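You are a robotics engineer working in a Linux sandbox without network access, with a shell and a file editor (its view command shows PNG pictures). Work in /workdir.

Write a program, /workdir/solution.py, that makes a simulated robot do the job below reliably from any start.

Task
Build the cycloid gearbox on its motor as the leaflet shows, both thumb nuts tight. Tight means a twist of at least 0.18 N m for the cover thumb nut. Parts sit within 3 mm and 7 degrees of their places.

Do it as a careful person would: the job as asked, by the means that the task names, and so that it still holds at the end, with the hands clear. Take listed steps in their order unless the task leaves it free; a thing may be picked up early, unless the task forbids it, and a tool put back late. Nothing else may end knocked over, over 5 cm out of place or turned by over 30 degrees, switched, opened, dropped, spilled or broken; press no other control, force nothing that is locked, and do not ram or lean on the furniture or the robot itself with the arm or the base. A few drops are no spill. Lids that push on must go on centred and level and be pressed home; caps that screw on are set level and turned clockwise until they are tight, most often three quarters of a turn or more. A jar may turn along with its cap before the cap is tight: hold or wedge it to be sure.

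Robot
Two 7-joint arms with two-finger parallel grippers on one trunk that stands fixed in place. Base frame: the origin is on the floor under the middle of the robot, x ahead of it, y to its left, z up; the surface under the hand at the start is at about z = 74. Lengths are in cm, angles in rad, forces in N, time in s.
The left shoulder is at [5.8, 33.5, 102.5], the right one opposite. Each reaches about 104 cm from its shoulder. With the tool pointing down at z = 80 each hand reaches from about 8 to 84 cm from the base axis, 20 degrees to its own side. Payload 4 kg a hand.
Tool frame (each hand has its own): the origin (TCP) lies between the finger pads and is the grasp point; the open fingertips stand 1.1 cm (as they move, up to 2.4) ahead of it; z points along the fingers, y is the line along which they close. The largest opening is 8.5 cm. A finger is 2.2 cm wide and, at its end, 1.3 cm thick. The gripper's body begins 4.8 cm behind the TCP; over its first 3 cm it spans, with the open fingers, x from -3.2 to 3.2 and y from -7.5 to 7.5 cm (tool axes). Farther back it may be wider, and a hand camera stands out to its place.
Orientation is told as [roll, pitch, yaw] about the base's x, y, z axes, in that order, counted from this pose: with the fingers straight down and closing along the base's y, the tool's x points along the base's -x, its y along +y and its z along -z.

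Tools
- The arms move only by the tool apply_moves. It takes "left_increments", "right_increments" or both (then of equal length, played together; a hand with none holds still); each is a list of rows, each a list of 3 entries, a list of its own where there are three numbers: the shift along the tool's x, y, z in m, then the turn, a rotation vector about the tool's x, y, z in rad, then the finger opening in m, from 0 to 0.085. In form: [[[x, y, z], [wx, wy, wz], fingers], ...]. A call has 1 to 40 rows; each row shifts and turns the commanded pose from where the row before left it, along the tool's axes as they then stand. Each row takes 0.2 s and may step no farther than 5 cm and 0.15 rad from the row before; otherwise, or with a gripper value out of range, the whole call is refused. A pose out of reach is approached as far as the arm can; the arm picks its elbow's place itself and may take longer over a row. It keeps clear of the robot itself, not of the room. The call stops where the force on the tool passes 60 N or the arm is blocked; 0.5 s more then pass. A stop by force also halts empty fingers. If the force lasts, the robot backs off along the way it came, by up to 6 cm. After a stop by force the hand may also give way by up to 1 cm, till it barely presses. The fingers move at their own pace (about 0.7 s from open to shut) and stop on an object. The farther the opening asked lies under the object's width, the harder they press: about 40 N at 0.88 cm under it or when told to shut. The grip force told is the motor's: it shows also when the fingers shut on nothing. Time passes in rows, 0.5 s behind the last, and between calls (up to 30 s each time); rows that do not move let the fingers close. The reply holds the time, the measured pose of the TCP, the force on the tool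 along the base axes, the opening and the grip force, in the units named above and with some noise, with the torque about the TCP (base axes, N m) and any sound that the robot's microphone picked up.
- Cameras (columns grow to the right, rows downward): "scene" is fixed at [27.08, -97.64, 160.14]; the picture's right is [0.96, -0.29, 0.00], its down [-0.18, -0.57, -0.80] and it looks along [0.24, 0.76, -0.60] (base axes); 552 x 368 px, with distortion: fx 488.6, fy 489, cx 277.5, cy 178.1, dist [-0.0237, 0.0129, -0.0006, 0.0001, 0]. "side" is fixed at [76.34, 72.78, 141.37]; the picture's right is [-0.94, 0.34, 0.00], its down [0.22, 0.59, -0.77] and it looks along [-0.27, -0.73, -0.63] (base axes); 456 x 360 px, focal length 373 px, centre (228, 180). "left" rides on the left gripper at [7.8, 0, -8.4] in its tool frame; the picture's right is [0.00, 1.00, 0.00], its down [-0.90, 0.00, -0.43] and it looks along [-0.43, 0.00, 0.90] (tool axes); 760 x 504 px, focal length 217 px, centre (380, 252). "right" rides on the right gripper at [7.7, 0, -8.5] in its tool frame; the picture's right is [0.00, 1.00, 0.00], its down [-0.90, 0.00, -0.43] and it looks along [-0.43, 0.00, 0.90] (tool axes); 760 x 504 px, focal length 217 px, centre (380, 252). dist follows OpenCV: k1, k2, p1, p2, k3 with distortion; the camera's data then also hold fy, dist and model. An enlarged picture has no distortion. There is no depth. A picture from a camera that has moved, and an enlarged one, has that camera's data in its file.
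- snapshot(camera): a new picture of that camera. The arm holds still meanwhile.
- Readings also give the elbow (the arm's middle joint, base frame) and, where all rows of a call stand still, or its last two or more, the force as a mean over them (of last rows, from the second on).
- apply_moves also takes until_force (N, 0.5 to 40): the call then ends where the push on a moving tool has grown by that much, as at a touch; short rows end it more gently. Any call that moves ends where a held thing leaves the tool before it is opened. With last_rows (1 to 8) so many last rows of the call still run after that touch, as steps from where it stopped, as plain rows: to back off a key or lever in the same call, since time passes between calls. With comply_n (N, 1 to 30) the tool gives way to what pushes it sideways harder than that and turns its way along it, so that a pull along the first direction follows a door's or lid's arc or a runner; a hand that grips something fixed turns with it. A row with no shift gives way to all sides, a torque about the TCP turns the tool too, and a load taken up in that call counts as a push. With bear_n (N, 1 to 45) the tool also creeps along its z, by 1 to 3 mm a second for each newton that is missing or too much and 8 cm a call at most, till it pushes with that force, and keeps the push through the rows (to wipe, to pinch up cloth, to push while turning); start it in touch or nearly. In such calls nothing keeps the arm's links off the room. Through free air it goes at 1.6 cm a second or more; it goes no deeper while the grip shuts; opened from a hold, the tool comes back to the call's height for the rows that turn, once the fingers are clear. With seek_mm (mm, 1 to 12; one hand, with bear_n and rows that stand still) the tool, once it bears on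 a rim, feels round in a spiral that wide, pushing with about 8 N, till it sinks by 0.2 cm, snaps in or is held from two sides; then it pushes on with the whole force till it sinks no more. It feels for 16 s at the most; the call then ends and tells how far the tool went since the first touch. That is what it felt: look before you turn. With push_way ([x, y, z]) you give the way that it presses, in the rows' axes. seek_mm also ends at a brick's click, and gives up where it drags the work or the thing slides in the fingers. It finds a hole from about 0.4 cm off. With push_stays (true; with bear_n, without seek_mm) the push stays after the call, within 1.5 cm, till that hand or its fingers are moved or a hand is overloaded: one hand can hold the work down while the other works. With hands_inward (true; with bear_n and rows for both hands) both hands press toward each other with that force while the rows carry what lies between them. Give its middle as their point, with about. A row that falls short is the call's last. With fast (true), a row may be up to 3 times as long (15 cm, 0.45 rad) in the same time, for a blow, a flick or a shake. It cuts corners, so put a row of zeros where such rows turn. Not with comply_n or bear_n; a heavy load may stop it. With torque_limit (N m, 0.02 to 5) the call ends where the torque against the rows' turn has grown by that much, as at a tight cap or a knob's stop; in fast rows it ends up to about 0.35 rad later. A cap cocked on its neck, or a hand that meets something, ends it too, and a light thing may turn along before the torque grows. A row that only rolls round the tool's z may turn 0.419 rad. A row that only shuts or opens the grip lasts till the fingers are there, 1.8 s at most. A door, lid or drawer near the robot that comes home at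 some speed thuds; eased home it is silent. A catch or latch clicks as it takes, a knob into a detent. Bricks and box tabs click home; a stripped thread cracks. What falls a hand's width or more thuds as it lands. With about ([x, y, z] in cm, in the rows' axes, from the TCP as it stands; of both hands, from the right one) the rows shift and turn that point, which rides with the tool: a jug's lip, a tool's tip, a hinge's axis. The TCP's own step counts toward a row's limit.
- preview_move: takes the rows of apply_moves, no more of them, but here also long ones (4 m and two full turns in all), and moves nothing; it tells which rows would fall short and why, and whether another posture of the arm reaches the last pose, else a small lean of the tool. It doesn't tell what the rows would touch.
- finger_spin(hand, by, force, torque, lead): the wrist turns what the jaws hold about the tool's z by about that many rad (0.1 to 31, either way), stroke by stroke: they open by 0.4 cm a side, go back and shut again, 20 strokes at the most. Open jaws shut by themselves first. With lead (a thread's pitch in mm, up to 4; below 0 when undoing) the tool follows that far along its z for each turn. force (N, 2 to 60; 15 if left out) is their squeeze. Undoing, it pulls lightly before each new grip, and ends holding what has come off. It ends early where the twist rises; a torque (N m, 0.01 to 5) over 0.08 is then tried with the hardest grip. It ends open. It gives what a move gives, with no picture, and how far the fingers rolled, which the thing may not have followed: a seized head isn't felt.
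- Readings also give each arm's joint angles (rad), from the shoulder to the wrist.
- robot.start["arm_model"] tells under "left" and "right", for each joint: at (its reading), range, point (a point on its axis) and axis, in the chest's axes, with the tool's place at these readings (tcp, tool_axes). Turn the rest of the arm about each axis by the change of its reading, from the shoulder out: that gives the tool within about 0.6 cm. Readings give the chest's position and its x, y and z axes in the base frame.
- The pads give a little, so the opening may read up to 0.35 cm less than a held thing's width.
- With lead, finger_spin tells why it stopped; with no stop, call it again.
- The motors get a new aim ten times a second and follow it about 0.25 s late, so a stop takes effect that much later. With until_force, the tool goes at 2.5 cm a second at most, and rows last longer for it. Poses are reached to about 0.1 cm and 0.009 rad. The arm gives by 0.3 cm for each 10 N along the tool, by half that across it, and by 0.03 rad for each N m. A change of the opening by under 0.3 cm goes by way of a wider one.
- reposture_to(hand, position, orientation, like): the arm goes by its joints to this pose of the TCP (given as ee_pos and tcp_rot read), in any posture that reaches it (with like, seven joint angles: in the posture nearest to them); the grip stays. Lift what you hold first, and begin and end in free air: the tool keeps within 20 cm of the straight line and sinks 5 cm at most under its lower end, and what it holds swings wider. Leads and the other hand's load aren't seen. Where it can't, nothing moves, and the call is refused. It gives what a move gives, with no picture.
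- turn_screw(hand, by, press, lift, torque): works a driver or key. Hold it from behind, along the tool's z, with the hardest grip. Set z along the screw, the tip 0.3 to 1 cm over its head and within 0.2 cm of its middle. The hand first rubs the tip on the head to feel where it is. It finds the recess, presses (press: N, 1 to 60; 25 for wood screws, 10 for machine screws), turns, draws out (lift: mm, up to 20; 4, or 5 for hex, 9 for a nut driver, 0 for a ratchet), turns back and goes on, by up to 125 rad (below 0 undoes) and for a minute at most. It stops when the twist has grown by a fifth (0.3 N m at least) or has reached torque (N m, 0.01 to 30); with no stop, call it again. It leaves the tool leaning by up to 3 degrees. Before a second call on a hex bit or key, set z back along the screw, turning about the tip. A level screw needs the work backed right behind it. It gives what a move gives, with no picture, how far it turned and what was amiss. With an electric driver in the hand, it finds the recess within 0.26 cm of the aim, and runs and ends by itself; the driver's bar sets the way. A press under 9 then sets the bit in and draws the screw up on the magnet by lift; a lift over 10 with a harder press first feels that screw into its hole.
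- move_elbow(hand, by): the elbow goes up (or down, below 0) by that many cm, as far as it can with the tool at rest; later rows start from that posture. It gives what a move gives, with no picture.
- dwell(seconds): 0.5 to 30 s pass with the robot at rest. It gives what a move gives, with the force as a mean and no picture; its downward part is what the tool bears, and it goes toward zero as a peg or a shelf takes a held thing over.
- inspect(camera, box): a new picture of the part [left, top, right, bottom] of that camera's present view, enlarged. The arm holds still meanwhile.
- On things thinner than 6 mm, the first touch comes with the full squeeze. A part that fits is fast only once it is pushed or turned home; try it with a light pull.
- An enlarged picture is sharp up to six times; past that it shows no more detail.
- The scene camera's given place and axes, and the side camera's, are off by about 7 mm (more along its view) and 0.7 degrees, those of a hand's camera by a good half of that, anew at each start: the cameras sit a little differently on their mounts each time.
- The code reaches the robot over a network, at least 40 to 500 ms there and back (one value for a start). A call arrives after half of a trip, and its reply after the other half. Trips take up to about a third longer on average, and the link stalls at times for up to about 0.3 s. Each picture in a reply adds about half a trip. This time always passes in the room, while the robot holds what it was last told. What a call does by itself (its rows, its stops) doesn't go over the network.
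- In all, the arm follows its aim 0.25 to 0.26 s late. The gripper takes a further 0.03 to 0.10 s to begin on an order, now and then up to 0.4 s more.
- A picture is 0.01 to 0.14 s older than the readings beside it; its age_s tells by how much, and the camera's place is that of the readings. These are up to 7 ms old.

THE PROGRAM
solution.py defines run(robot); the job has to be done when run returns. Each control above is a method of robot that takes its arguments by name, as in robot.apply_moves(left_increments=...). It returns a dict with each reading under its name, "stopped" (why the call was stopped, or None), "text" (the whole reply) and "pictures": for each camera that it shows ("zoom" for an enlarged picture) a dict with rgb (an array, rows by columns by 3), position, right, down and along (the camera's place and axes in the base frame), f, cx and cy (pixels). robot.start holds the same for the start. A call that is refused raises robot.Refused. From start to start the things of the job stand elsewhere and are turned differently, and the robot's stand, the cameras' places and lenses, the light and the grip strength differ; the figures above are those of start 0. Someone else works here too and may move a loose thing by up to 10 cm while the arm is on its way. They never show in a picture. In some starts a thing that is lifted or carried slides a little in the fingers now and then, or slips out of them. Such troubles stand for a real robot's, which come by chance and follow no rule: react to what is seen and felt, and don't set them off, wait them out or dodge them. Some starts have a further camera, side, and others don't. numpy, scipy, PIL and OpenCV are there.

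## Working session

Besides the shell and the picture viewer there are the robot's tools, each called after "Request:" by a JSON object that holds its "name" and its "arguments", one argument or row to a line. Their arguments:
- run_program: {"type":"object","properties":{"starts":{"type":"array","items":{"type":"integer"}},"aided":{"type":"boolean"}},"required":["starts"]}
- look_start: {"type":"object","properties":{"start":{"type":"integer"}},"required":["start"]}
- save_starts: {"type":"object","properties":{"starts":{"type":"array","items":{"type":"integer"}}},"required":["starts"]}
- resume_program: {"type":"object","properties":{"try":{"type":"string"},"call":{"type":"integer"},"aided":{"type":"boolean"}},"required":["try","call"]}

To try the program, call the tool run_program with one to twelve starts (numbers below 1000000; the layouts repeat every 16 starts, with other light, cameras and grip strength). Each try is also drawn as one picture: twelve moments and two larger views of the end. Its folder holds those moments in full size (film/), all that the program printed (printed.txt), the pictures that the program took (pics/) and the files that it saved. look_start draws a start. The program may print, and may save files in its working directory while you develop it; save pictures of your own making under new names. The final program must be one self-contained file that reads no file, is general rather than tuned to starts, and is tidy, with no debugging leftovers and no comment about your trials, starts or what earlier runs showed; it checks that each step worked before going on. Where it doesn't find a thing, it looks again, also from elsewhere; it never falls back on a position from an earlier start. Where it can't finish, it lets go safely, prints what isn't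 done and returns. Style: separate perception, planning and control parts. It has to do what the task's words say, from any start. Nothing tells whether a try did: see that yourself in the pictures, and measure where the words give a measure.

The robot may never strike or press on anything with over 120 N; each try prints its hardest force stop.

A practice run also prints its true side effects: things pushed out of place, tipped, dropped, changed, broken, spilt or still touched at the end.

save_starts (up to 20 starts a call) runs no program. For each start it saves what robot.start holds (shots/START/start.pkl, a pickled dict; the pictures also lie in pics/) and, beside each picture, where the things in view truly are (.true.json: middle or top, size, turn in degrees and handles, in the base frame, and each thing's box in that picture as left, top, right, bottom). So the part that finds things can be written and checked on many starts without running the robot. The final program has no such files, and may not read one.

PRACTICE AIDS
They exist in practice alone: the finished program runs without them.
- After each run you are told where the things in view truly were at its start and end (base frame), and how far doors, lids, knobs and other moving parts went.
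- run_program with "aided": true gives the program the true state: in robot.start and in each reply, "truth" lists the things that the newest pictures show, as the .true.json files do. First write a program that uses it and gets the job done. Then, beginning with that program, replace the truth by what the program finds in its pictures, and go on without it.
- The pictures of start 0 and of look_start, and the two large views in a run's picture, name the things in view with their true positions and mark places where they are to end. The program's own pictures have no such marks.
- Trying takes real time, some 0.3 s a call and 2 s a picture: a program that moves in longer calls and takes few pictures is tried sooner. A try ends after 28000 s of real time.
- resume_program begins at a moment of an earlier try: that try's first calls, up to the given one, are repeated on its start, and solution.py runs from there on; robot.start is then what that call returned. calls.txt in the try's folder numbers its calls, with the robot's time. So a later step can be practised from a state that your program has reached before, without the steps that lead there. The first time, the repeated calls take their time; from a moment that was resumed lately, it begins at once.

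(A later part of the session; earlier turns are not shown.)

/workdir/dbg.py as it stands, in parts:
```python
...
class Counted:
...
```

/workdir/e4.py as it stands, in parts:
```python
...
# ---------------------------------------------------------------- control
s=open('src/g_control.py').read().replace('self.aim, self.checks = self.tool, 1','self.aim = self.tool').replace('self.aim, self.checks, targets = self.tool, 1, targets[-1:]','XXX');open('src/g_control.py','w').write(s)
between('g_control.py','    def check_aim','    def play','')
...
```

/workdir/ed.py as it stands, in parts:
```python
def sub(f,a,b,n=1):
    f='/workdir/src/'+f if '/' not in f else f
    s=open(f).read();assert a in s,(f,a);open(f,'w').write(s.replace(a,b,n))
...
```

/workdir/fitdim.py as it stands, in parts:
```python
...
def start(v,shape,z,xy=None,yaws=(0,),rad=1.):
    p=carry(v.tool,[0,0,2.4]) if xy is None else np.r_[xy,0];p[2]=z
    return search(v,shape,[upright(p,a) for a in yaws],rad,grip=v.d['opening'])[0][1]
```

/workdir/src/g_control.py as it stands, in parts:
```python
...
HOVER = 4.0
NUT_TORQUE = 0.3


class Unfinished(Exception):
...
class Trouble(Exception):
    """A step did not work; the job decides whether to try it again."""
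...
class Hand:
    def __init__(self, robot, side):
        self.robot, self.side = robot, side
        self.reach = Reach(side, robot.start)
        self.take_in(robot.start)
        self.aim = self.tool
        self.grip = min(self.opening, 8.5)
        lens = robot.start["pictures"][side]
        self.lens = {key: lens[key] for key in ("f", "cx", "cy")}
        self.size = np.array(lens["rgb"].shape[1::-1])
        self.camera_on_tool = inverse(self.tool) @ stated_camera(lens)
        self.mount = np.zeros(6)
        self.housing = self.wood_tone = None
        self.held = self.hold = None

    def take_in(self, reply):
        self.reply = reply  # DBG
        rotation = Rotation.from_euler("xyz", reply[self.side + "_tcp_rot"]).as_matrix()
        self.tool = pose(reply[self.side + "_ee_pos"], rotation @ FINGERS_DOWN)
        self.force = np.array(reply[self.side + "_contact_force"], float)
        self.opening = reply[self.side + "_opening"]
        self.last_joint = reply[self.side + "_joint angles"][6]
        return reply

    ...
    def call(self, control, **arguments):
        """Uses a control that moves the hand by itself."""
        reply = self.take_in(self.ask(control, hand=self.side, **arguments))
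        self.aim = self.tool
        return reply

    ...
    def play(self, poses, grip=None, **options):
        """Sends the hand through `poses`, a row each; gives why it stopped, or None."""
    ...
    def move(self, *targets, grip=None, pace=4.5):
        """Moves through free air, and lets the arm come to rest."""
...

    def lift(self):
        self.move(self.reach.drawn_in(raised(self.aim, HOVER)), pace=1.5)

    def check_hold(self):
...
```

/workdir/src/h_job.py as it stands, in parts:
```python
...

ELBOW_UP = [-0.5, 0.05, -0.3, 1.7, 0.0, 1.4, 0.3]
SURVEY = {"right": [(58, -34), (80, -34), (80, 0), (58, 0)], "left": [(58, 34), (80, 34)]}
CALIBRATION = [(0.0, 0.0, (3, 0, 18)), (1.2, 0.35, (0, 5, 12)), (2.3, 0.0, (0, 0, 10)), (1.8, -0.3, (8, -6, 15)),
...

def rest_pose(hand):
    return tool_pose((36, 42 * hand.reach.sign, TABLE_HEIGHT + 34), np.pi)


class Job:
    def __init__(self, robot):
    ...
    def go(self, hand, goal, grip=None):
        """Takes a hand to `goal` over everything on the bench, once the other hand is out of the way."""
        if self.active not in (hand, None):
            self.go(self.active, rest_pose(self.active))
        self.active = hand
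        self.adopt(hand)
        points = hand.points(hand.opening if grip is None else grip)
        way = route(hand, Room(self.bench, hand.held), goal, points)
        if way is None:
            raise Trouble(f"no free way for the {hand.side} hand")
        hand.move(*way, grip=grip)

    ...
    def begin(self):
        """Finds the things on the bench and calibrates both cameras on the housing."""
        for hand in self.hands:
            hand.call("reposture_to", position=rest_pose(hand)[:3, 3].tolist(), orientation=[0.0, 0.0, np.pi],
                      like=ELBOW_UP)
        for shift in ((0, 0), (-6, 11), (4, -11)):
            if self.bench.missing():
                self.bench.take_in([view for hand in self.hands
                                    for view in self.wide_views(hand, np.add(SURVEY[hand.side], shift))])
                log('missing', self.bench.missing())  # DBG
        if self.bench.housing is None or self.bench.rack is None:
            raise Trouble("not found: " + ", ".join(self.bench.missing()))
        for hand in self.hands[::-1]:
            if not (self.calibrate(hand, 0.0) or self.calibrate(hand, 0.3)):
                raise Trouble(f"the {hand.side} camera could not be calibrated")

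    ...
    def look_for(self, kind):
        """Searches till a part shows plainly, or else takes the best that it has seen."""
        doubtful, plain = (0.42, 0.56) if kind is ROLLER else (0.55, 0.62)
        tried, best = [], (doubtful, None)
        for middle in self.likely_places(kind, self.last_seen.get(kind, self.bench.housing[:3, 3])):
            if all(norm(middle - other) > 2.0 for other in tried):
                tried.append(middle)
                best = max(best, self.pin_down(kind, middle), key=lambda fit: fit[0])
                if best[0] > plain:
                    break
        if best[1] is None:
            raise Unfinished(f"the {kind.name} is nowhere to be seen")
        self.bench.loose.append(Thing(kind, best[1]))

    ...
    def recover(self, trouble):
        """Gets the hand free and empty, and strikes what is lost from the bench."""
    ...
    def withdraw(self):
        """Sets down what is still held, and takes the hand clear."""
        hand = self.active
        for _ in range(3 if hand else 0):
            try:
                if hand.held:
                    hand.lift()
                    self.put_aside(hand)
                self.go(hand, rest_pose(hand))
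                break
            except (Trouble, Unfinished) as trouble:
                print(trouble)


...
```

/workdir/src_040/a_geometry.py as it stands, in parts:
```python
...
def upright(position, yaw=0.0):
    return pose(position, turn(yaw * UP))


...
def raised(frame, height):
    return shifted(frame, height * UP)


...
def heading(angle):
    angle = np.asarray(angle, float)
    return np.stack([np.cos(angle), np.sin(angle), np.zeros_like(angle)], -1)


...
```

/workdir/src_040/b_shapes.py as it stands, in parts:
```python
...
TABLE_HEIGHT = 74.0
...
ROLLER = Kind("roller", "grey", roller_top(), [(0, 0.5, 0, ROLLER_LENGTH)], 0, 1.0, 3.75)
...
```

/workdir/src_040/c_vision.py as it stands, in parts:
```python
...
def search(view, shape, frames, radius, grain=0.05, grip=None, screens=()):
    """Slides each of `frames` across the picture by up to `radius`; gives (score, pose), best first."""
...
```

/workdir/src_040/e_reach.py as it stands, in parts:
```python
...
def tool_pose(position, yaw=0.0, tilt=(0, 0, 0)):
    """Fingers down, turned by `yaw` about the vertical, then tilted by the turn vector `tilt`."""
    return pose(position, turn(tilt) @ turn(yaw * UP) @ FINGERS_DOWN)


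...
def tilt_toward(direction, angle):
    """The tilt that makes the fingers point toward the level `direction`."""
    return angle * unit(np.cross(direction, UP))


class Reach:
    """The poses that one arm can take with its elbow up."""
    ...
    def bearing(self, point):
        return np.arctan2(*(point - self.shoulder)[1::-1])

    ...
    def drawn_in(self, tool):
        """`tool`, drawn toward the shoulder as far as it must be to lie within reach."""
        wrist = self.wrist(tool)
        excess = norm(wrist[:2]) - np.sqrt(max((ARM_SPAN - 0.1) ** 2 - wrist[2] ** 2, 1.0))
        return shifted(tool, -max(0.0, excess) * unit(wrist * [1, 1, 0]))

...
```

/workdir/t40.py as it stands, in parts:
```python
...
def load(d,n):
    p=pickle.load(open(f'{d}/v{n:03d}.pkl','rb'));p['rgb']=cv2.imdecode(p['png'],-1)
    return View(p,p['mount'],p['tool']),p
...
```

```bash
cd /workdir; sed -n 44,142p runs/041_start37/log.txt | cut -c1-220; python3 - <<'E'
import re
t=open('runs/041_start37/replies.txt').read()
for b in re.split(r'\n(?=\[\d+\] )',t):
    n=int(re.match(r'\[(\d+)\]',b).group(1))
    if 60<n<175:
        j=re.search(r'right_joint angles: (.*)',b).group(1);p=re.search(r'right_ee_pos: (.*)',b).group(1);r=re.search(r'right_tcp_rot: (.*)',b).group(1)
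        print(n,b.split('\n')[0][5:60],j,p,r)
E
```

```text
[64]     moved [-0.152 -0.102 -0.017] 0.005
[65] examine 24 bearing 0.88 [53.955  7.248 73.938] 0.0
[65] plan right None [53.955  7.248 76.511] -1.92 [ 0. -0.  0.] None
[66]     moved [0.075 0.052 0.029] 0.007
[69] grip 3.48 29.6 [0.  0.1 0.1] [0.015 0.002 0.029]
[70]     moved [ 0.075 -0.038  0.019] 0.004
[71]     moved [ 0.057 -0.056  0.015] 0.003
[71] == DROP 0 bearing [66.683 12.516 78.985] 1.44
[73] TROUBLE the bearing was dropped [66.75 12.46 79.01] 5.77
[75]     moved [0.01 0.11 0.06] 0.001
[76]     moved [-0.39  0.1  -0.15] 0.004
[77]     moved [ 0.19  0.   -0.02] 0.006
[78]     moved [0.091 0.006 0.192] 0.007
[79] wide 25 bearing [array([61.9, 11.4, 76.2]), array([87.8, 10. , 76.2])] true [([68.6, 13.6, 76.7], 80, -62.0)]
[80]     moved [-0.138  0.076 -0.044] 0.005
[82]     moved [-0.017 -0.333 -0.034] 0.001
[84]     moved [0.183 0.352 0.036] 0.001
[85]     moved [ 0.033 -0.078  0.026] 0.007
[86] locate [26, 27, 28] bearing at [61.9 11.4 76.2] 0.30 (array([65.65, 14.87, 75.66]), 90) true [([68.6, 13.6, 76.7], 80)]
[87]     moved [-0.133 -0.042 -0.071] 0.006
[89]     moved [-0.022 -0.153  0.185] 0.007
[91]     moved [0.129 0.107 0.02 ] 0.003
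[92] locate [29, 30, 31] bearing at [87.8 10.  76.2] 0.33 (array([87.35,  7.81, 77.68]), 76) true [([68.6, 13.6, 76.7], 80)]
[93]     moved [ 0.01  -0.045  0.006] 0.007
[95]     moved [0.027 0.049 0.166] 0.004
[97]     moved [-0.135 -0.194 -0.364] 0.004
[98]     moved [0.005 0.066 0.056] 0.006
[99] locate [32, 33, 34] bearing at [68.1 13.2 76.2] 0.63 (array([68.64, 13.62, 76.65]), 81) true [([68.6, 13.6, 76.7], 80)]
[99] plan right (3.5, False) [67.369 12.966 78.105] -2.67 [ 0.273 -0.535  0.   ] (array([52.45 ,  7.586]), np.float64(0.2))
[100]     moved [ 0.   -0.02  0.46] 0.003
[101]     moved [ 0.05 -0.01 -0.14] 0.003
[102]     moved [-0.079 -0.296  0.075] 0.003
[103]     moved [ 0.051  0.024 -0.015] 0.005
[106] grip 3.49 29.8 [-0.1 -0.7  0. ] [-0.009  0.004 -0.015]
[107]     moved [ 0.151  0.134 -0.025] 0.004
[108]     moved [ 0.087 -0.202 -0.138] 0.003
[109] down [-0.019  0.088 -0.007] [-0.3 -0.5  0.1]
[111]     moved [-0.063  0.048  0.07 ] 0.003
[111] plan right None [52.432  7.674 76.511] -1.92 [ 0. -0.  0.] None
[112]     moved [-0.022 -0.024 -0.101] 0.002
[113] examine 35 bearing 0.88 [52.444  7.503 73.938] 0.0
[113] plan right None [52.444  7.503 76.511] -1.92 [ 0. -0.  0.] None
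[114]     moved [-0.054 -0.083 -0.021] 0.0
[116] grip 3.46 29.2 [-0.6  0.7  0.1] [0.036 0.047 0.109]
[117]     moved [ 0.126  0.117 -0.101] 0.009
[117] == RECOVERED 0 bearing
[118]     moved [-0.076 -0.197  0.11 ] 0.007
[119] down [0.002 0.1   0.   ] [-1.6  0.5  0.5]
[121]     moved [-0.076  0.213  0.06 ] 0.005
[121] plan right None [52.502  7.6   76.511] -1.92 [ 0. -0.  0.] None
[122]     moved [-0.002 -0.06   0.039] 0.009
[123] examine 36 bearing 0.88 [52.58   7.544 73.938] 0.0
[123] plan right None [52.58   7.544 76.511] -1.92 [ 0. -0.  0.] None
[124]     moved [ 0.09   0.026 -0.071] 0.005
[129] grip 3.44 30.0 [ 0.4 -0.2  0.2] [-0.07  -0.014  0.019]
[130]     moved [-0.04  -0.074  0.009] 0.004
[131] STOP stopped in row 29 (right hand): the force on the tool passed its limit at 60 N (the readings are from after the stop); the commanded pose is now the measured one 3.44 [ 78.77 -25.99  79.92]
[131] == FAILED 1 bearing the right hand was stopped: stopped in row 29 (right hand): the force on the tool passed its limit at 60 N (the readings are from after the stop); the commanded pose is now the measured one
[132]     moved [-0.29  0.25  0.85] 0.042
[133]     moved [0.03 0.   0.05] 0.007
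[134]     moved [ 0.111  0.036 -0.   ] 0.007
[135] down [ 0.131 -0.051  0.04 ] [ 0.6  0.8 -0.1]
[137]     moved [ 0.161  0.036 -0.01 ] 0.004
[138]     moved [ 0.07 -0.16  0.1 ] 0.007
[138] plan right None [76.509 -8.917 77.253] -2.66 [ 0.092 -0.177  0.   ] (array([ 58.5, -57. ]), np.float64(0.0))
[139]     moved [-0.109 -0.153  0.107] 0.003
[140] examine 37 cover 0.71 [76.669 -9.012 73.938] 66.6
[140] plan right None [76.577 -9.058 77.277] -2.68 [ 0.089 -0.179  0.   ] (array([ 58.5, -57. ]), np.float64(0.0))
[141]     moved [-0.007  0.048 -0.037] 0.003
[145] grip 4.35 29.8 [-0.3 -0.8  0.2] [-0.027  0.008  0.033]
[146]     moved [-0.057  0.028  0.003] 0.003
[147]     moved [-0.041  0.119  0.07 ] 0.003
[148] down [-0.035 -0.08  -0.01 ] [-0.9 -0.1  1. ]
[150]     moved [ 0.019 -0.091  0.01 ] 0.002
[150] plan right None [ 58.465 -57.08   77.102] 2.79 [ 0. -0.  0.] None
[151]     moved [-0.035  0.06   0.088] 0.004
[152] examine 38 cover 0.68 [ 58.531 -57.191  73.938] 30.0
[152] plan right None [ 58.531 -57.191  77.102] 2.79 [-0.  0.  0.] None
[153]     moved [ 0.049 -0.029 -0.012] 0.004
[156] grip 4.33 29.4 [ 0.7 -0.6  0.4] [-0.001  0.021 -0.072]
[157]     moved [-0.041  0.091 -0.052] 0.012
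[158]     moved [ 0.047 -0.03   0.134] 0.005
[158] == DROP 2 cover [ 70.923 -12.27   86.646] 0.7
[159] SOUND low a turn about the tool's z of: [1.745, -5.236]
chest position: [0.02, -0.01, 102.48]
chest axes: [[1.0, 0.0, 0.0], [0.0, 1.0, 0.0], [0.0, 0.0, 1.0]]
heard: thud
stops so far: 1, the hardest at 60 N
[160] TROUBLE the cover was dropped [ 70.97 -12.29  86.79] 6.51
[162]     moved [-0.05  0.01 -0.05] 0.0
[163]     moved [ 0.054 -0.079  0.04 ] 0.004
[164] wide 39 cover [array([ 73.5, -12.9,  76.2])] true [([73.7, -12.9, 75.3], 6, 111.0), ([73.5, 5.7, 74.7], 0, -43.0)]
[165]     moved [0.034 0.068 0.242] 0.002
[167]     moved [-0.063  0.034 -0.108] 0.002
[169]     moved [-0.626  0.01  -0.188] 0.082
[170]     moved [-0.646  0.03  -0.198] 0.076
[170] TROUBLE the right hand fell 0.7 cm and 0.08 rad short [ 67.22 -19.3   89.04] 8.53
[171]     moved [-0.06  0.1  -3.25] 0.008
[172]     moved [-0.05  0.04 -2.54] 0.008
61 apply_moves {'left_increments': 1} [-0.497, 0.009, -0.204, 1.745, 0.003, 1.381, 0.293] [35.94, -41.96, 107.89] [0.004, 0.007, -3.14]
62 apply_moves {'left_increments': 6} [-0.497, 0.009, -0.204, 1.745, 0.003, 1.381, 0.293] [35.94, -41.96, 107.89] [0.004, 0.007, -3.14]
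63 apply_moves {'left_increments': 14} [-0.497, 0.009, -0.204, 1.745, 0.003, 1.381, 0.293] [35.95, -41.95, 107.89] [0.004, 0.007, -3.14]
64 apply_moves {'right_increments': 17} [0.49, 1.026, -0.487, 1.082, 0.459, 1.129, 0.173] [53.77, 7.24, 80.47] [0.0, 0.004, -2.005]
66 apply_moves {'right_increments': 4} [0.485, 1.04, -0.504, 1.054, 0.469, 1.157, 0.257] [54.03, 7.3, 80.54] [-0.005, -0.004, -1.923]
67 apply_moves {'right_increments': 9, 'until_force': 6} [0.489, 1.087, -0.485, 1.089, 0.489, 1.07, 0.25] [54.14, 7.29, 76.58] [0.0, 0.003, -1.914]
68 apply_moves {'right_increments': 1} [0.489, 1.086, -0.483, 1.096, 0.49, 1.065, 0.246] [53.98, 7.23, 76.51] [0.0, 0.001, -1.914]
69 apply_moves {'right_increments': 1} [0.489, 1.086, -0.485, 1.096, 0.489, 1.065, 0.246] [53.97, 7.25, 76.54] [0.0, 0.001, -1.916]
70 apply_moves {'right_increments': 6} [0.478, 1.037, -0.515, 1.07, 0.483, 1.143, 0.253] [54.03, 7.21, 80.53] [0.0, 0.001, -1.916]
71 apply_moves {'right_increments': 23} [1.25, 1.473, 0.766, 1.695, -0.443, -1.012, -0.819] [66.74, 12.46, 79.0] [-0.845, 1.379, 2.765]
72 apply_moves {'right_increments': 1} [1.25, 1.473, 0.766, 1.695, -0.443, -1.012, -0.819] [66.75, 12.46, 79.02] [-0.846, 1.379, 2.763]
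73 dwell {'hand': 'right', 'seconds': 3} [1.25, 1.473, 0.766, 1.695, -0.443, -1.012, -0.819] [66.75, 12.46, 79.01] [-0.846, 1.379, 2.765]
74 apply_moves {'right_increments': 1} [1.25, 1.473, 0.766, 1.695, -0.443, -1.012, -0.819] [66.74, 12.46, 79.01] [-0.846, 1.379, 2.765]
75 apply_moves {'right_increments': 6} [1.255, 1.379, 0.782, 1.745, -0.38, -0.991, -0.815] [66.76, 12.57, 83.07] [-0.845, 1.379, 2.765]
76 apply_moves {'right_increments': 19} [-0.679, 0.009, -0.382, 1.745, 0.003, 1.384, 0.291] [35.61, -41.9, 107.85] [0.0, 0.002, 3.138]
77 apply_moves {'right_increments': 4} [-0.672, 0.024, -0.386, 1.728, 0.009, 1.389, 0.291] [36.19, -42.0, 107.98] [0.0, 0.002, -3.136]
78 apply_moves {'left_increments': 12} [-0.672, 0.024, -0.386, 1.728, 0.009, 1.389, 0.291] [36.18, -42.0, 107.99] [0.0, 0.002, -3.136]
80 apply_moves {'left_increments': 8} [-0.672, 0.024, -0.386, 1.728, 0.009, 1.389, 0.291] [36.18, -42.0, 107.99] [0.0, 0.002, -3.136]
82 apply_moves {'left_increments': 6} [-0.672, 0.024, -0.386, 1.728, 0.009, 1.389, 0.291] [36.18, -42.0, 107.99] [0.0, 0.002, -3.136]
84 apply_moves {'left_increments': 6} [-0.672, 0.024, -0.384, 1.728, 0.009, 1.389, 0.291] [36.19, -42.01, 107.99] [0.0, 0.002, -3.136]
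85 apply_moves {'left_increments': 4} [-0.672, 0.024, -0.384, 1.728, 0.009, 1.389, 0.291] [36.19, -42.01, 107.99] [0.0, 0.002, -3.136]
87 apply_moves {'left_increments': 10} [-0.672, 0.024, -0.384, 1.728, 0.009, 1.389, 0.291] [36.18, -42.02, 108.0] [0.0, 0.002, -3.136]
89 apply_moves {'left_increments': 10} [-0.672, 0.024, -0.384, 1.728, 0.009, 1.389, 0.291] [36.18, -42.02, 108.0] [0.0, 0.002, -3.136]
91 apply_moves {'left_increments': 10} [-0.672, 0.024, -0.384, 1.728, 0.009, 1.389, 0.291] [36.18, -42.02, 108.0] [0.0, 0.002, -3.136]
93 apply_moves {'left_increments': 10} [-0.672, 0.024, -0.384, 1.728, 0.009, 1.389, 0.293] [36.17, -42.05, 107.99] [0.0, 0.002, -3.136]
95 apply_moves {'left_increments': 6} [-0.672, 0.024, -0.384, 1.728, 0.009, 1.389, 0.293] [36.18, -42.04, 107.99] [0.0, 0.002, -3.136]
97 apply_moves {'left_increments': 6} [-0.672, 0.024, -0.384, 1.728, 0.009, 1.389, 0.293] [36.17, -42.05, 107.99] [0.0, 0.002, -3.136]
98 apply_moves {'left_increments': 4} [-0.672, 0.024, -0.384, 1.728, 0.009, 1.389, 0.293] [36.17, -42.04, 107.99] [0.0, 0.002, -3.136]
100  apply_moves {'left_increments': 14} [-0.672, 0.024, -0.384, 1.728, 0.009, 1.389, 0.293] [36.18, -42.04, 107.99] [0.0, 0.002, -3.136]
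101  apply_moves {'left_increments': 4} [-0.672, 0.024, -0.384, 1.728, 0.009, 1.389, 0.293] [36.18, -42.04, 107.99] [0.0, 0.002, -3.136]
102  apply_moves {'right_increments': 19} [0.62, 0.962, -0.136, 1.262, 0.613, 0.391, -0.702] [67.29, 12.67, 82.18] [-0.001, 0.597, -2.67]
103  apply_moves {'right_increments': 4} [0.628, 0.967, -0.126, 1.26, 0.616, 0.379, -0.712] [67.42, 12.99, 82.09] [0.0, 0.605, -2.672]
104  apply_moves {'right_increments': 8, 'until_force': 6} [0.649, 1.033, -0.082, 1.257, 0.621, 0.318, -0.742] [67.46, 13.05, 77.94] [0.0, 0.597, -2.672]
105  apply_moves {'right_increments': 1} [0.651, 1.028, -0.08, 1.262, 0.621, 0.318, -0.742] [67.37, 12.98, 78.11] [0.0, 0.599, -2.672]
106  apply_moves {'right_increments': 1} [0.651, 1.028, -0.082, 1.262, 0.62, 0.318, -0.742] [67.36, 12.97, 78.09] [0.0, 0.597, -2.672]
107  apply_moves {'right_increments': 6} [0.616, 0.974, -0.154, 1.241, 0.63, 0.407, -0.712] [67.52, 13.1, 82.08] [0.0, 0.597, -2.672]
108  apply_moves {'right_increments': 21} [0.885, 1.234, -0.318, 0.805, 0.829, 1.534, 0.838] [52.15, 8.04, 78.46] [0.005, -0.621, -1.049]
109  apply_moves {'right_increments': 12, 'until_force': 2} [0.894, 1.267, -0.311, 0.791, 0.831, 1.517, 0.827] [52.04, 8.33, 76.59] [0.004, -0.623, -1.049]
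110  apply_moves {'right_increments': 1} [0.894, 1.267, -0.311, 0.791, 0.831, 1.517, 0.827] [52.04, 8.33, 76.6] [0.005, -0.622, -1.049]
111  apply_moves {'right_increments': 6} [0.892, 1.208, -0.314, 0.789, 0.819, 1.567, 0.86] [52.0, 8.29, 80.66] [0.005, -0.622, -1.049]
112  apply_moves {'right_increments': 13} [0.522, 1.004, -0.44, 1.121, 0.414, 1.101, 0.257] [52.41, 7.65, 80.41] [0.0, 0.002, -1.92]
114  apply_moves {'right_increments': 4} [0.518, 0.998, -0.442, 1.126, 0.414, 1.1, 0.258] [52.39, 7.42, 80.49] [0.0, 0.0, -1.92]
115  apply_moves {'right_increments': 8, 'until_force': 6} [0.525, 1.054, -0.422, 1.143, 0.428, 1.028, 0.248] [52.48, 7.52, 76.57] [0.0, 0.0, -1.92]
116  apply_moves {'right_increments': 1} [0.532, 1.052, -0.417, 1.14, 0.431, 1.033, 0.243] [52.48, 7.55, 76.62] [0.005, -0.004, -1.92]
117  apply_moves {'right_increments': 6} [0.531, 1.005, -0.429, 1.11, 0.412, 1.108, 0.258] [52.57, 7.62, 80.41] [0.007, -0.005, -1.918]
118  apply_moves {'right_increments': 6} [0.51, 1.03, -0.459, 1.133, 0.445, 1.077, 0.239] [52.46, 7.35, 78.73] [-0.002, -0.002, -1.92]
119  apply_moves {'right_increments': 13, 'until_force': 2} [0.525, 1.063, -0.442, 1.127, 0.456, 1.049, 0.229] [52.54, 7.66, 76.62] [0.006, -0.009, -1.92]
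120  apply_moves {'right_increments': 1} [0.525, 1.063, -0.442, 1.127, 0.456, 1.049, 0.229] [52.54, 7.65, 76.61] [0.006, -0.009, -1.92]
121  apply_moves {'right_increments': 6} [0.524, 1.009, -0.456, 1.103, 0.435, 1.126, 0.243] [52.46, 7.76, 80.68] [0.006, -0.009, -1.92]
122  apply_moves {'right_increments': 4} [0.506, 1.002, -0.463, 1.126, 0.429, 1.098, 0.25] [52.5, 7.54, 80.55] [-0.002, 0.009, -1.92]
124  apply_moves {'right_increments': 4} [0.515, 1.012, -0.459, 1.103, 0.431, 1.121, 0.251] [52.67, 7.57, 80.44] [-0.002, -0.005, -1.92]
125  apply_moves {'right_increments': 8, 'until_force': 6} [0.52, 1.056, -0.436, 1.148, 0.449, 1.026, 0.232] [52.49, 7.51, 76.47] [0.004, 0.002, -1.92]
126  apply_moves {'right_increments': 1} [0.518, 1.058, -0.436, 1.143, 0.449, 1.028, 0.234] [52.63, 7.48, 76.47] [0.004, 0.002, -1.92]
127  apply_moves {'right_increments': 1} [0.518, 1.058, -0.436, 1.145, 0.449, 1.028, 0.234] [52.61, 7.48, 76.47] [0.004, 0.002, -1.92]
128  apply_moves {'right_increments': 1} [0.52, 1.056, -0.438, 1.143, 0.449, 1.03, 0.234] [52.58, 7.57, 76.59] [0.004, 0.002, -1.92]
129  apply_moves {'right_increments': 1} [0.52, 1.056, -0.436, 1.147, 0.449, 1.026, 0.232] [52.51, 7.53, 76.53] [0.004, 0.002, -1.92]
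130  apply_moves {'right_increments': 6} [0.515, 1.0, -0.45, 1.124, 0.428, 1.1, 0.248] [52.54, 7.47, 80.52] [0.004, 0.002, -1.92]
131  apply_moves {'right_increments': 29} [1.072, 1.911, 1.428, 1.773, -0.14, -0.553, -1.297] [78.77, -25.99, 79.92] [1.178, 1.108, -2.117]
132  apply_moves {'right_increments': 6} [1.072, 1.84, 1.456, 1.843, -0.105, -0.627, -1.276] [78.48, -25.74, 84.77] [1.249, 1.128, -2.033]
133  apply_moves {'right_increments': 4} [1.065, 1.81, 1.436, 1.819, -0.066, -0.588, -1.267] [78.8, -25.99, 83.97] [1.189, 1.11, -2.112]
134  apply_moves {'right_increments': 20} [0.079, 1.293, 1.168, 0.862, 2.049, -1.457, -2.524] [70.58, -50.9, 78.53] [0.007, 0.002, 3.06]
135  apply_moves {'right_increments': 12, 'until_force': 2} [0.079, 1.319, 1.159, 0.873, 2.037, -1.428, -2.515] [70.6, -50.98, 76.57] [0.007, 0.002, 3.06]
136  apply_moves {'right_increments': 1} [0.079, 1.319, 1.159, 0.873, 2.035, -1.428, -2.524] [70.59, -50.98, 76.56] [0.007, 0.002, 3.051]
137  apply_moves {'right_increments': 6} [0.073, 1.269, 1.176, 0.843, 2.063, -1.491, -2.543] [70.63, -50.9, 80.56] [0.007, 0.002, 3.051]
138  apply_moves {'right_increments': 14} [0.997, 0.501, 1.941, 1.758, 2.679, -1.585, -2.157] [36.07, -42.16, 108.1] [-0.005, -0.005, 3.14]
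139  apply_moves {'right_increments': 17} [0.614, 1.286, 1.169, 0.738, 1.953, -1.356, -2.592] [76.4, -9.07, 81.36] [0.0, 0.197, -2.661]
141  apply_moves {'right_increments': 4} [0.616, 1.29, 1.171, 0.74, 1.95, -1.349, -2.606] [76.57, -9.01, 81.24] [0.0, 0.202, -2.676]
142  apply_moves {'right_increments': 8, 'until_force': 6} [0.623, 1.337, 1.152, 0.773, 1.927, -1.286, -2.58] [76.52, -9.01, 77.27] [0.0, 0.202, -2.676]
143  apply_moves {'right_increments': 1} [0.62, 1.34, 1.152, 0.764, 1.927, -1.288, -2.583] [76.69, -9.11, 77.14] [0.0, 0.202, -2.676]
144  apply_moves {'right_increments': 1} [0.625, 1.337, 1.152, 0.775, 1.927, -1.286, -2.58] [76.55, -9.02, 77.33] [0.0, 0.204, -2.676]
145  apply_moves {'right_increments': 1} [0.623, 1.337, 1.152, 0.775, 1.927, -1.288, -2.58] [76.55, -9.05, 77.31] [0.0, 0.202, -2.676]
146  apply_moves {'right_increments': 6} [0.618, 1.286, 1.169, 0.745, 1.953, -1.347, -2.602] [76.52, -9.03, 81.28] [0.0, 0.202, -2.676]
147  apply_moves {'right_increments': 20} [0.171, 1.114, 1.222, 1.614, 1.845, -1.154, -1.963] [58.34, -56.84, 79.38] [0.002, 0.201, 2.967]
148  apply_moves {'right_increments': 12, 'until_force': 2} [0.161, 1.15, 1.204, 1.62, 1.803, -1.136, -1.937] [58.35, -57.04, 77.3] [0.0, 0.201, 2.967]
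149  apply_moves {'right_increments': 1} [0.161, 1.15, 1.204, 1.62, 1.803, -1.136, -1.937] [58.36, -57.04, 77.3] [0.0, 0.201, 2.967]
150  apply_moves {'right_increments': 6} [0.171, 1.087, 1.244, 1.597, 1.878, -1.183, -1.984] [58.4, -57.05, 81.31] [0.0, 0.201, 2.967]
151  apply_moves {'right_increments': 6} [0.12, 1.171, 1.272, 1.351, 2.032, -1.389, -2.367] [58.43, -57.02, 81.19] [0.0, 0.004, 2.791]
153  apply_moves {'right_increments': 4} [0.115, 1.175, 1.271, 1.342, 2.03, -1.389, -2.368] [58.58, -57.22, 81.09] [0.0, 0.004, 2.791]
154  apply_moves {'right_increments': 8, 'until_force': 6} [0.108, 1.229, 1.232, 1.356, 1.995, -1.34, -2.354] [58.38, -57.14, 77.13] [0.002, -0.009, 2.791]
155  apply_moves {'right_increments': 1} [0.106, 1.232, 1.23, 1.351, 1.995, -1.34, -2.358] [58.54, -57.17, 77.04] [0.002, -0.009, 2.791]
156  apply_moves {'right_increments': 1} [0.106, 1.232, 1.23, 1.351, 1.995, -1.339, -2.349] [58.53, -57.17, 77.03] [0.002, -0.009, 2.799]
157  apply_moves {'right_increments': 6} [0.115, 1.182, 1.278, 1.33, 2.032, -1.407, -2.367] [58.49, -57.1, 81.05] [0.002, -0.009, 2.799]
158  apply_moves {'right_increments': 24} [1.084, 1.049, 1.175, 1.667, 1.702, -0.534, -1.244] [70.97, -12.3, 86.78] [0.686, 0.164, -1.829]
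159  apply_moves {'right_increments': 1} [1.084, 1.049, 1.175, 1.667, 1.702, -0.534, -1.244] [70.97, -12.29, 86.8] [0.686, 0.164, -1.829]
160  dwell {'hand': 'right', 'seconds': 3} [1.084, 1.049, 1.175, 1.667, 1.702, -0.534, -1.244] [70.97, -12.29, 86.79] [0.686, 0.164, -1.829]
161  apply_moves {'right_increments': 1} [1.084, 1.049, 1.175, 1.667, 1.702, -0.534, -1.244] [70.97, -12.29, 86.79] [0.686, 0.164, -1.829]
162  apply_moves {'right_increments': 6} [1.11, 1.005, 1.244, 1.641, 1.822, -0.6, -1.342] [70.92, -12.28, 90.74] [0.686, 0.164, -1.829]
163  apply_moves {'right_increments': 12} [0.572, 0.951, 1.304, 0.571, 2.119, -1.904, -2.677] [66.51, -15.11, 106.69] [0.009, 0.049, -2.697]
165  apply_moves {'right_increments': 8} [0.719, 1.18, 1.258, 0.728, 2.061, -1.665, -2.735] [67.45, -6.87, 89.48] [0.002, 0.0, -2.706]
167  apply_moves {'right_increments': 6} [0.806, 1.065, 1.33, 1.265, 2.126, -1.517, -2.325] [61.67, -18.38, 89.13] [0.002, 0.0, -2.706]
169  apply_moves {'right_increments': 9} [0.679, 1.274, 1.63, 1.004, 1.794, -1.777, -3.065] [67.24, -19.32, 89.05] [0.0, 0.0, 2.86]
170  apply_moves {'right_increments': 4} [0.67, 1.354, 1.806, 1.004, 1.634, -1.883, -3.061] [67.22, -19.3, 89.04] [0.0, 0.0, 2.854]
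171  apply_moves {'right_increments': 6} [0.67, 1.328, 1.777, 0.993, 1.667, -1.874, -3.058] [67.16, -19.2, 89.79] [0.0, 0.0, 2.862]
172  apply_moves {'right_increments': 6} [0.667, 1.318, 1.778, 0.979, 1.674, -1.881, -3.065] [67.17, -19.26, 90.5] [0.0, 0.0, 2.862]
173  apply_moves {'right_increments': 6} [0.668, 1.292, 1.772, 0.97, 1.695, -1.892, -3.058] [66.89, -19.03, 91.76] [0.0, -0.002, 2.876]
174  apply_moves {'right_increments': 5} [0.672, 1.283, 1.778, 0.96, 1.703, -1.895, -3.058] [66.88, -18.89, 92.44] [0.007, 0.005, 2.885]
```

```bash
cd /workdir; python3 - <<'E'
import re,glob
for d in sorted(glob.glob('runs/03[4-9]_*')+glob.glob('runs/040_*')):
    try:t=open(d+'/replies.txt').read()
    except: continue
    out=[]
    for side in('left','right'):
        J=[eval(j) for j in re.findall(side+r'_joint angles: (.*)',t)][2:]
        m=min(j[5] for j in J);m5=max(abs(j[4]) for j in J);m7=max(abs(j[6]) for j in J)
        if m<0.25 or m5>1.3 or m7>2.95: out.append((side,m,m5,m7,sum(j[5]<0 for j in J)))
    if out: print(d,out)
E
```

```text
runs/034_start35 [('left', 0.133, 0.88, 2.833, 0), ('right', 0.12, 0.703, 2.283, 0)]
runs/034_start36 [('left', 0.063, 1.299, 2.271, 0), ('right', 0.719, 0.841, 3.011, 0)]
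runs/034_start39 [('left', -0.054, 0.71, 2.234, 3)]
runs/035_start43 [('left', 0.239, 0.812, 2.819, 0)]
runs/036_start51 [('left', -0.368, 0.794, 2.822, 4), ('right', 0.218, 0.798, 2.25, 0)]
runs/036_start55 [('left', -0.07, 0.646, 2.3, 3)]
runs/036_start56 [('left', -0.272, 0.754, 2.251, 5)]
runs/037_start33 [('left', -0.768, 0.897, 2.241, 16), ('right', -0.756, 2.206, 2.164, 45)]
runs/037_start36 [('left', -1.127, 0.866, 2.265, 4), ('right', -0.838, 2.112, 2.15, 54)]
runs/039_start65 [('right', -0.822, 0.932, 2.784, 4)]
runs/039_start67 [('left', 0.141, 0.887, 2.834, 0), ('right', 0.208, 0.75, 2.274, 0)]
runs/039_start69 [('right', -0.401, 0.878, 2.759, 4)]
runs/039_start71 [('left', -0.075, 0.714, 2.29, 3), ('right', -0.255, 0.506, 2.279, 9)]
runs/040_start75 [('right', 0.634, 0.962, 2.997, 0)]
runs/040_start78 [('right', -0.278, 0.843, 2.131, 14)]
runs/040_start81 [('left', 0.037, 0.733, 2.224, 0)]
runs/040_start87 [('left', -0.073, 0.752, 2.213, 3)]
```

```bash
cd /workdir; python3 - <<'E'
import re
for d in('037_start33','037_start36'):
  t=open(f'runs/{d}/replies.txt').read();last=None
  for b in re.split(r'\n(?=\[\d+\] )',t):
    n=int(re.match(r'\[(\d+)\]',b).group(1))
    j=eval(re.search(r'right_joint angles: (.*)',b).group(1));p=re.search(r'right_ee_pos: (.*)',b).group(1);r=re.search(r'right_tcp_rot: (.*)',b).group(1)
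    if (j[5]<0 or abs(j[4])>1.3 or (last and last[5]<0)) and (last is None or max(abs(a-b) for a,b in zip(j,last))>.25):
        print(d,n,j,p,r)
    last=j
E
```

```text
037_start33 78 [-0.278, 1.136, -0.534, 1.667, 0.384, -0.464, -0.578] [78.09, -17.13, 79.3] [-0.935, 0.537, 2.456]
037_start33 83 [0.03, 0.84, -0.621, 0.649, 0.483, 1.59, -0.023] [69.99, -19.33, 105.82] [0.026, 0.15, -2.77]
037_start33 171 [0.183, 1.094, -0.527, 1.442, 0.962, -0.131, 0.232] [68.5, 12.77, 81.51] [0.548, 0.78, -1.422]
037_start33 176 [-1.51, 0.169, -1.377, 1.709, 0.166, 1.405, 0.112] [36.2, -42.1, 107.97] [-0.002, -0.002, -3.137]
037_start33 214 [1.028, 1.023, 0.637, 1.892, 0.407, -0.756, -1.016] [62.7, 7.73, 80.92] [-0.354, 0.937, -2.927]
037_start33 219 [0.408, 0.803, -0.646, 0.71, 0.478, 1.62, -0.047] [57.33, 3.18, 106.24] [0.019, 0.105, -2.372]
037_start33 301 [-0.232, 0.833, -0.276, 1.772, 0.876, -0.103, 0.18] [71.23, -28.73, 80.85] [0.44, 0.537, -2.051]
037_start33 489 [0.288, 0.918, 0.349, 1.696, 0.73, -0.443, -0.398] [78.33, -24.39, 81.88] [0.424, 0.775, -2.349]
037_start33 494 [-0.098, 0.806, -0.635, 0.717, 0.473, 1.566, -0.031] [69.86, -26.05, 105.91] [0.021, 0.145, -2.866]
037_start33 533 [-0.518, 1.244, -0.892, 1.613, 0.208, -0.099, -0.281] [75.52, -16.86, 80.44] [-0.942, 0.302, 2.529]
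037_start33 538 [0.045, 0.784, -0.565, 0.744, 0.419, 1.536, -0.028] [68.32, -17.8, 105.86] [0.023, 0.154, -2.747]
037_start33 631 [-0.937, 1.267, -0.976, 1.861, 0.124, -0.094, 0.229] [67.18, -32.03, 79.55] [-0.872, 0.468, 2.599]
037_start33 636 [-0.169, 0.698, -0.461, 0.834, 0.291, 1.658, 0.005] [63.14, -32.25, 106.89] [0.0, 0.0, -2.969]
037_start33 695 [-0.632, 1.131, -0.642, 1.602, 0.805, -0.213, 0.572] [78.38, -35.61, 80.01] [0.564, 0.817, -2.002]
037_start33 700 [-0.232, 0.822, -0.641, 0.693, 0.483, 1.564, -0.03] [70.98, -35.0, 105.8] [0.019, 0.157, -3.007]
037_start33 708 [0.607, 1.114, 0.873, 1.717, 0.574, -0.365, -1.374] [78.21, -35.51, 80.98] [0.0, 0.9, 2.843]
037_start33 714 [-0.778, 1.405, -1.119, 1.337, 0.312, 0.771, -1.712] [67.24, -26.42, 78.94] [0.002, -0.881, 1.304]
037_start33 735 [-0.166, 1.197, -1.004, 1.59, 2.206, 0.902, -1.297] [77.65, -12.74, 82.87] [0.48, 0.756, -2.409]
037_start33 754 [0.005, 1.206, -1.204, 1.548, 1.365, 0.99, -0.627] [55.38, 2.8, 78.76] [0.005, 0.3, -2.266]
037_start36 57 [-0.384, 0.916, -0.274, 1.988, 0.712, -0.677, 0.082] [69.3, -28.73, 82.25] [0.129, 1.005, -2.519]
037_start36 62 [-0.108, 0.791, -0.55, 0.672, 0.387, 1.744, -0.005] [65.44, -29.2, 107.0] [0.0, 0.002, -2.918]
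037_start36 83 [0.188, 0.744, 0.164, 1.876, 0.641, -0.084, -0.756] [67.56, -29.46, 80.77] [0.004, 0.599, -3.138]
037_start36 90 [0.318, 1.365, -0.201, 0.545, 0.77, 1.747, 0.841] [66.59, -28.07, 78.48] [-0.009, -0.749, -1.826]
037_start36 188 [-0.417, 1.1, -0.737, 1.688, 0.016, -0.162, 0.504] [74.02, -17.62, 80.37] [-0.417, 0.801, -3.051]
037_start36 193 [0.148, 0.747, -0.178, 0.723, 0.124, 1.58, 0.108] [67.24, -19.65, 106.1] [0.012, 0.099, -2.765]
037_start36 282 [-0.309, 1.105, -0.578, 1.628, 0.079, -0.443, -0.485] [81.32, -21.76, 81.93] [-0.971, 0.448, 2.222]
037_start36 287 [0.038, 0.773, -0.297, 0.728, 0.225, 1.464, 0.058] [71.55, -23.73, 105.38] [0.032, 0.195, -2.846]
037_start36 317 [-0.504, 0.983, -0.646, 1.801, 0.122, -0.154, 0.679] [71.02, -26.23, 80.66] [0.004, 0.803, -2.615]
037_start36 324 [0.358, 1.204, 0.073, 0.771, 0.466, 1.374, 1.103] [70.58, -26.71, 78.78] [0.009, -0.553, -1.572]
037_start36 438 [-0.269, 1.091, -0.597, 1.567, 0.07, -0.202, 0.634] [79.08, -16.87, 80.47] [0.004, 0.906, -2.613]
037_start36 443 [0.187, 1.267, 0.147, 0.698, 0.476, 1.477, 1.058] [69.34, -41.54, 78.8] [0.002, -0.675, -1.843]
037_start36 463 [-0.897, 1.075, -0.82, 1.864, -0.569, -0.236, 1.485] [67.72, -43.9, 78.69] [0.0, 0.77, -2.883]
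037_start36 467 [-0.169, 0.005, 0.136, 1.745, -0.003, 1.388, 0.309] [36.05, -42.21, 108.0] [-0.002, 0.005, -3.14]
037_start36 501 [0.836, 1.29, 1.04, 1.702, 0.302, -0.12, -1.367] [76.07, -35.32, 80.7] [0.29, 0.998, 2.904]
037_start36 506 [-0.136, 0.757, -0.229, 0.702, 0.159, 1.592, 0.099] [68.79, -36.41, 106.3] [0.01, 0.101, -3.03]
037_start36 577 [0.047, 0.937, 0.016, 1.965, 0.176, -0.77, -0.066] [73.0, -26.83, 80.13] [-0.005, 1.002, -2.972]
037_start36 583 [-0.773, 1.403, -0.93, 0.937, -0.002, 1.358, -1.246] [64.59, -36.32, 81.67] [0.0, -0.988, 1.566]
037_start36 650 [0.37, 1.051, -0.466, 1.426, 1.962, 0.368, -1.744] [70.53, 10.62, 80.51] [0.005, 0.803, -2.611]
037_start36 735 [0.342, 0.962, -0.321, 1.775, 0.024, -0.485, 0.209] [64.31, 8.47, 81.11] [-0.141, 0.935, -2.576]
037_start36 740 [0.595, 0.808, -0.031, 0.586, 0.023, 1.644, 0.154] [59.0, 3.77, 106.26] [0.016, 0.101, -2.376]
```

```bash
cd /workdir; cp -r src src_041; python3 - <<'E'
from ed import sub
g='src/g_control.py';h='src/h_job.py'
sub(g,'''NUT_TORQUE = 0.3
''','''NUT_TORQUE = 0.3
ELBOW_UP = [-0.5, 0.05, -0.3, 1.7, 0.0, 1.4, 0.3]
''')
sub(g,'''        self.reach = Reach(side, robot.start)
''','''        self.reach = Reach(side, robot.start)
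        self.rest = tool_pose((36, 42 * self.reach.sign, TABLE_HEIGHT + 34), np.pi)
''')
sub(g,'''        self.last_joint = reply[self.side + "_joint angles"][6]
''','''        forearm_roll, wrist_bend, self.last_joint = reply[self.side + "_joint angles"][4:]
        self.wrist_flipped = wrist_bend < 0 and abs(forearm_roll) > 1.3
''')
sub(g,'''    def lift(self):
        self.move(self.reach.drawn_in(raised(self.aim, HOVER)), pace=1.5)
''','''    def take_posture(self):
        """Goes from free air to its place of rest, in the posture that all plans count on."""
        self.call("reposture_to", position=self.rest[:3, 3].tolist(), orientation=[0.0, 0.0, np.pi], like=ELBOW_UP)

    def unwind(self):
        """Rises, rolling the last joint away from its stop, and gets a flipped wrist back into its usual posture."""
        roll = -self.reach.sign * self.last_joint / 40
        self.play([self.reach.drawn_in(raised(self.aim, 1.3 * row)) @ upright((0, 0, 0), roll * max(0, row - 4))
                   for row in range(1, 21)])
        if self.tool[2, 3] < self.rest[2, 3] - 12:
            raise Trouble(f"the {self.side} hand cannot rise")
        self.take_posture()

    def lift(self):
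        if self.wrist_flipped:
            self.unwind()
        else:
            self.move(self.reach.drawn_in(raised(self.aim, HOVER)), pace=1.5)
''')
sub(h,'''ELBOW_UP = [-0.5, 0.05, -0.3, 1.7, 0.0, 1.4, 0.3]
''','')
sub(h,'''def rest_pose(hand):
    return tool_pose((36, 42 * hand.reach.sign, TABLE_HEIGHT + 34), np.pi)


''','')
sub(h,'''            self.go(self.active, rest_pose(self.active))
        self.active = hand
''','''            self.go(self.active, self.active.rest)
        self.active = hand
        if hand.wrist_flipped:
            hand.unwind()
''')
sub(h,'''            hand.call("reposture_to", position=rest_pose(hand)[:3, 3].tolist(), orientation=[0.0, 0.0, np.pi],
                      like=ELBOW_UP)
''','''            hand.take_posture()
''')
sub(h,'self.go(hand, rest_pose(hand))','self.go(hand, hand.rest)')
sub(h,'''        doubtful, plain = (0.42, 0.56) if kind is ROLLER else (0.55, 0.62)
        tried, best = [], (doubtful, None)
''','''        tried, best = [], (0.42 if kind is ROLLER else 0.54, None)
''')
sub(h,'if best[0] > plain:','if best[0] > 0.565:')
E
grep -n rest_pose src/* probe*.py dbg.py; cat probe.py; ls shots; python3 - <<'E'
import pickle
s=pickle.load(open('/workdir/shots/0/start.pkl','rb'))
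print(s['arm_model']['right']['point'][1], s['arm_model']['left']['point'][1])
E
```

```text
probe_lat.py:3:    h.call("reposture_to", hand=h.side, position=rest_pose(h)[:3, 3].tolist(), orientation=[0.0, 0.0, np.pi], like=ELBOW_UP)
_run=run
def run(robot):
    try: _run(Counted(robot))
    except Exception:
        import traceback;log(traceback.format_exc());raise
0
1
10
11
12
13
14
15
2
3
4
5
6
7
8
9
[5.75, -33.47, 0.0] [5.82, 33.51, 0.0]
```

```bash
cd /workdir; cat > probe_flip.py <<'E'
def _flip(robot):
    now=robot.start
    old=pickle.load(open('/workdir/shots/5/start.pkl','rb')) if False else None
    st=dict(now);st['arm_model']={'right':{'point':[0,[5.75,-33.47,0]]},'left':{'point':[0,[5.82,33.51,0]]}}
    cam=dict(f=217,cx=380,cy=252,rgb=np.zeros((504,760,3),np.uint8),position=[0,0,0],right=[1,0,0],down=[0,1,0],along=[0,0,1])
    st['pictures']={'left':cam,'right':cam};robot.start=st
    job=Job(robot);hand=job.hands[0];job.active=hand
    J=lambda t:print(t,hand.reply['right_joint angles'],hand.tool[:3,3].round(1),hand.wrist_flipped,hand.reply['stopped'])
    J('start')
    job.recover(Trouble('x'));J('recovered')
    rng=np.random.default_rng(1)
    for n in range(8):
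        p=np.array([rng.uniform(70,82),rng.uniform(-35,-10),98]);be=hand.reach.bearing(p)
        tool=tool_pose(p,be-3+rng.uniform(-1,1),tilt_toward(heading(be+rng.uniform(.3,.8)*(-1)**n),1.45))
        try:
            job.go(hand,tool);J('tilted')
            job.go(hand,tool_pose((66,-50,92),3.06));J('down')
            job.go(hand,tool_pose((60,-20,92),2.0));J('next')
        except Trouble as t:
            print(t);job.recover(t);J('recovered')
    job.withdraw();J('end')
def run(robot):
    try: _flip(Counted(robot))
    except Exception:
        import traceback;print(traceback.format_exc());raise
E
./mk.sh probe_flip.py; grep -n "class Bench" -A32 src/d_survey.py
```

```text
192:class Bench:
193-    """What is known of the bench: the housing, the rack, the loose things and the bare wood.
194-
195-    `bumps` are the poses in which a hand met something unforeseen, `refuted` those in which a close look
196-    did not find a thing."""
197-
198-    CELL = 0.5
199-    GRID = np.dstack(np.meshgrid(np.arange(30, 115, CELL), np.arange(-75, 75, CELL), indexing="ij"))
200-
201-    def __init__(self):
202-        self.table = TABLE_HEIGHT
203-        self.housing = self.rack = None
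204-        self.loose, self.fitted = [], []
205-        self.bumps, self.refuted = [], []
206-        self.wood = np.zeros(self.GRID.shape[:2], bool)
207-        self.clutter = np.zeros(self.GRID.shape[:2], np.float32)
208-        self.margin = np.zeros(self.GRID.shape[:2], np.float32)
209-
210-    def take_in(self, tops, but=None):
211-        """Updates the bench from wide views, for all kinds `but` one."""
212-        found = sorted((sighting for top in tops for sighting in sightings(top) if sighting.kind is not but),
213-                       key=lambda sighting: -sighting.score)
214-        if self.housing is None:
215-            self.housing = next((sighting.frame for sighting in found if sighting.kind is HOUSING), None)
216-        if self.rack is None:
217-            self.find_rack(tops)
218-        ground = np.dstack([self.GRID, np.full(self.GRID.shape[:2], self.table)])
219-        for top in tops:
220-            pixels, open_wood = top.project(ground), large_regions(top.wood, 150 / top.grain ** 2)
221-            self.wood |= top.shows(pixels) & (sample(open_wood.astype(np.float32), pixels) > 0.99)
222-        seen = []
223-        for _, kind, frame in found:
224-            distinct = all(distance(frame, thing.frame) > kind.radius + 0.5 for thing in seen if thing.kind is kind)
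```

Request:
{"name": "resume_program", "arguments": {
  "try": "041_start37",
  "call": 170
}}

```text
start 37: the program crashed; ended at 449 s after 1 calls; force stops 0; side effects: none; picture: runs/042_start37/film.png
truly, at the start (base frame, cm): yellow cam middle [79.6, 24.3, 74.6], turned -90.0 degrees; orange lobed disc middle [55.3, 16.1, 74.5], turned 106.0 degrees; green cam middle [76.8, 13.6, 74.6], turned 143.0 degrees; blue lobed disc middle [67.2, 14.6, 74.5], turned -59.0 degrees; ring roller middle [61.1, -30.2, 76.9], turned -94.0 degrees; ring roller middle [60.8, -34.4, 76.9], turned -94.0 degrees; ring roller middle [60.5, -38.6, 76.9], turned -94.0 degrees; ring roller middle [60.2, -42.8, 76.9], turned -94.0 degrees; ring roller middle [66.1, -30.6, 76.9], turned -94.0 degrees; ring roller middle [65.8, -34.8, 76.9], turned -94.0 degrees; ring roller middle [65.5, -39.0, 76.9], turned -94.0 degrees; ring roller middle [65.2, -43.1, 76.9], turned -94.0 degrees; output flange middle [58.5, 0.8, 76.9], turned 49.0 degrees; ball bearing middle [71.6, 22.4, 74.5], turned 19.0 degrees; gearbox cover middle [76.6, -8.9, 74.9], turned 67.0 degrees; cover thumb nut middle [73.5, 5.7, 74.7], turned -43.0 degrees
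truly, at the end (base frame, cm): yellow cam middle [79.6, 24.3, 74.6], turned -90.0 degrees; orange lobed disc middle [55.3, 16.1, 74.5], turned 106.0 degrees; green cam middle [76.8, 13.6, 74.6], turned 143.0 degrees; blue lobed disc middle [68.4, 13.5, 74.5], turned -55.0 degrees; ring roller middle [61.1, -30.2, 76.9], turned -94.0 degrees; ring roller middle [60.8, -34.4, 76.9], turned -94.0 degrees; ring roller middle [60.5, -38.6, 76.9], turned -94.0 degrees; ring roller middle [60.2, -42.8, 76.9], turned -94.0 degrees; ring roller middle [66.1, -30.6, 76.9], turned -94.0 degrees; ring roller middle [65.8, -34.8, 76.9], turned -94.0 degrees; ring roller middle [65.5, -39.0, 76.9], turned -94.0 degrees; ring roller middle [65.2, -43.1, 76.9], turned -94.0 degrees; output flange middle [58.5, 0.7, 76.9], turned 49.0 degrees; ball bearing middle [68.4, 13.6, 76.3], turned -82.0 degrees; gearbox cover middle [72.9, -12.2, 75.4], turned 114.0 degrees; cover thumb nut middle [73.5, 5.7, 74.7], turned -43.0 degrees
start [0.688, 1.361, 1.796, 1.018, 1.651, -1.868, -3.058] [ 66.9 -19.   88.4] True None
Traceback (most recent call last):
  File "solution.py", line 2242, in run
    try: _flip(Counted(robot))
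         ~~~~~^^^^^^^^^^^^^^^^
  File "solution.py", line 2229, in _flip
    job.recover(Trouble('x'));J('recovered')
    ~~~~~~~~~~~^^^^^^^^^^^^^^
  File "solution.py", line 2090, in recover
    hand.lift()
    ~~~~~~~~~^^
  File "solution.py", line 1709, in lift
    self.unwind()
    ~~~~~~~~~~~^^
  File "solution.py", line 1704, in unwind
    raise Trouble(f"the {self.side} hand cannot rise")
<run_path>.Trouble: the right hand cannot rise

Traceback (most recent call last):
  File "solution.py", line 2242, in run
    try: _flip(Counted(robot))
         ~~~~~^^^^^^^^^^^^^^^^
  File "solution.py", line 2229, in _flip
    job.recover(Trouble('x'));J('recovered')
    ~~~~~~~~~~~^^^^^^^^^^^^^^
  File "solution.py", line 2090, in recover
    hand.lift()
    ~~~~~~~~~^^
  File "solution.py", line 1709, in lift
    self.unwind()
    ~~~~~~~~~~~^^
  File "solution.py", line 1704, in unwind
    raise Trouble(f"the {self.side} hand cannot rise")
<run_path>.Trouble: the right hand cannot rise
```

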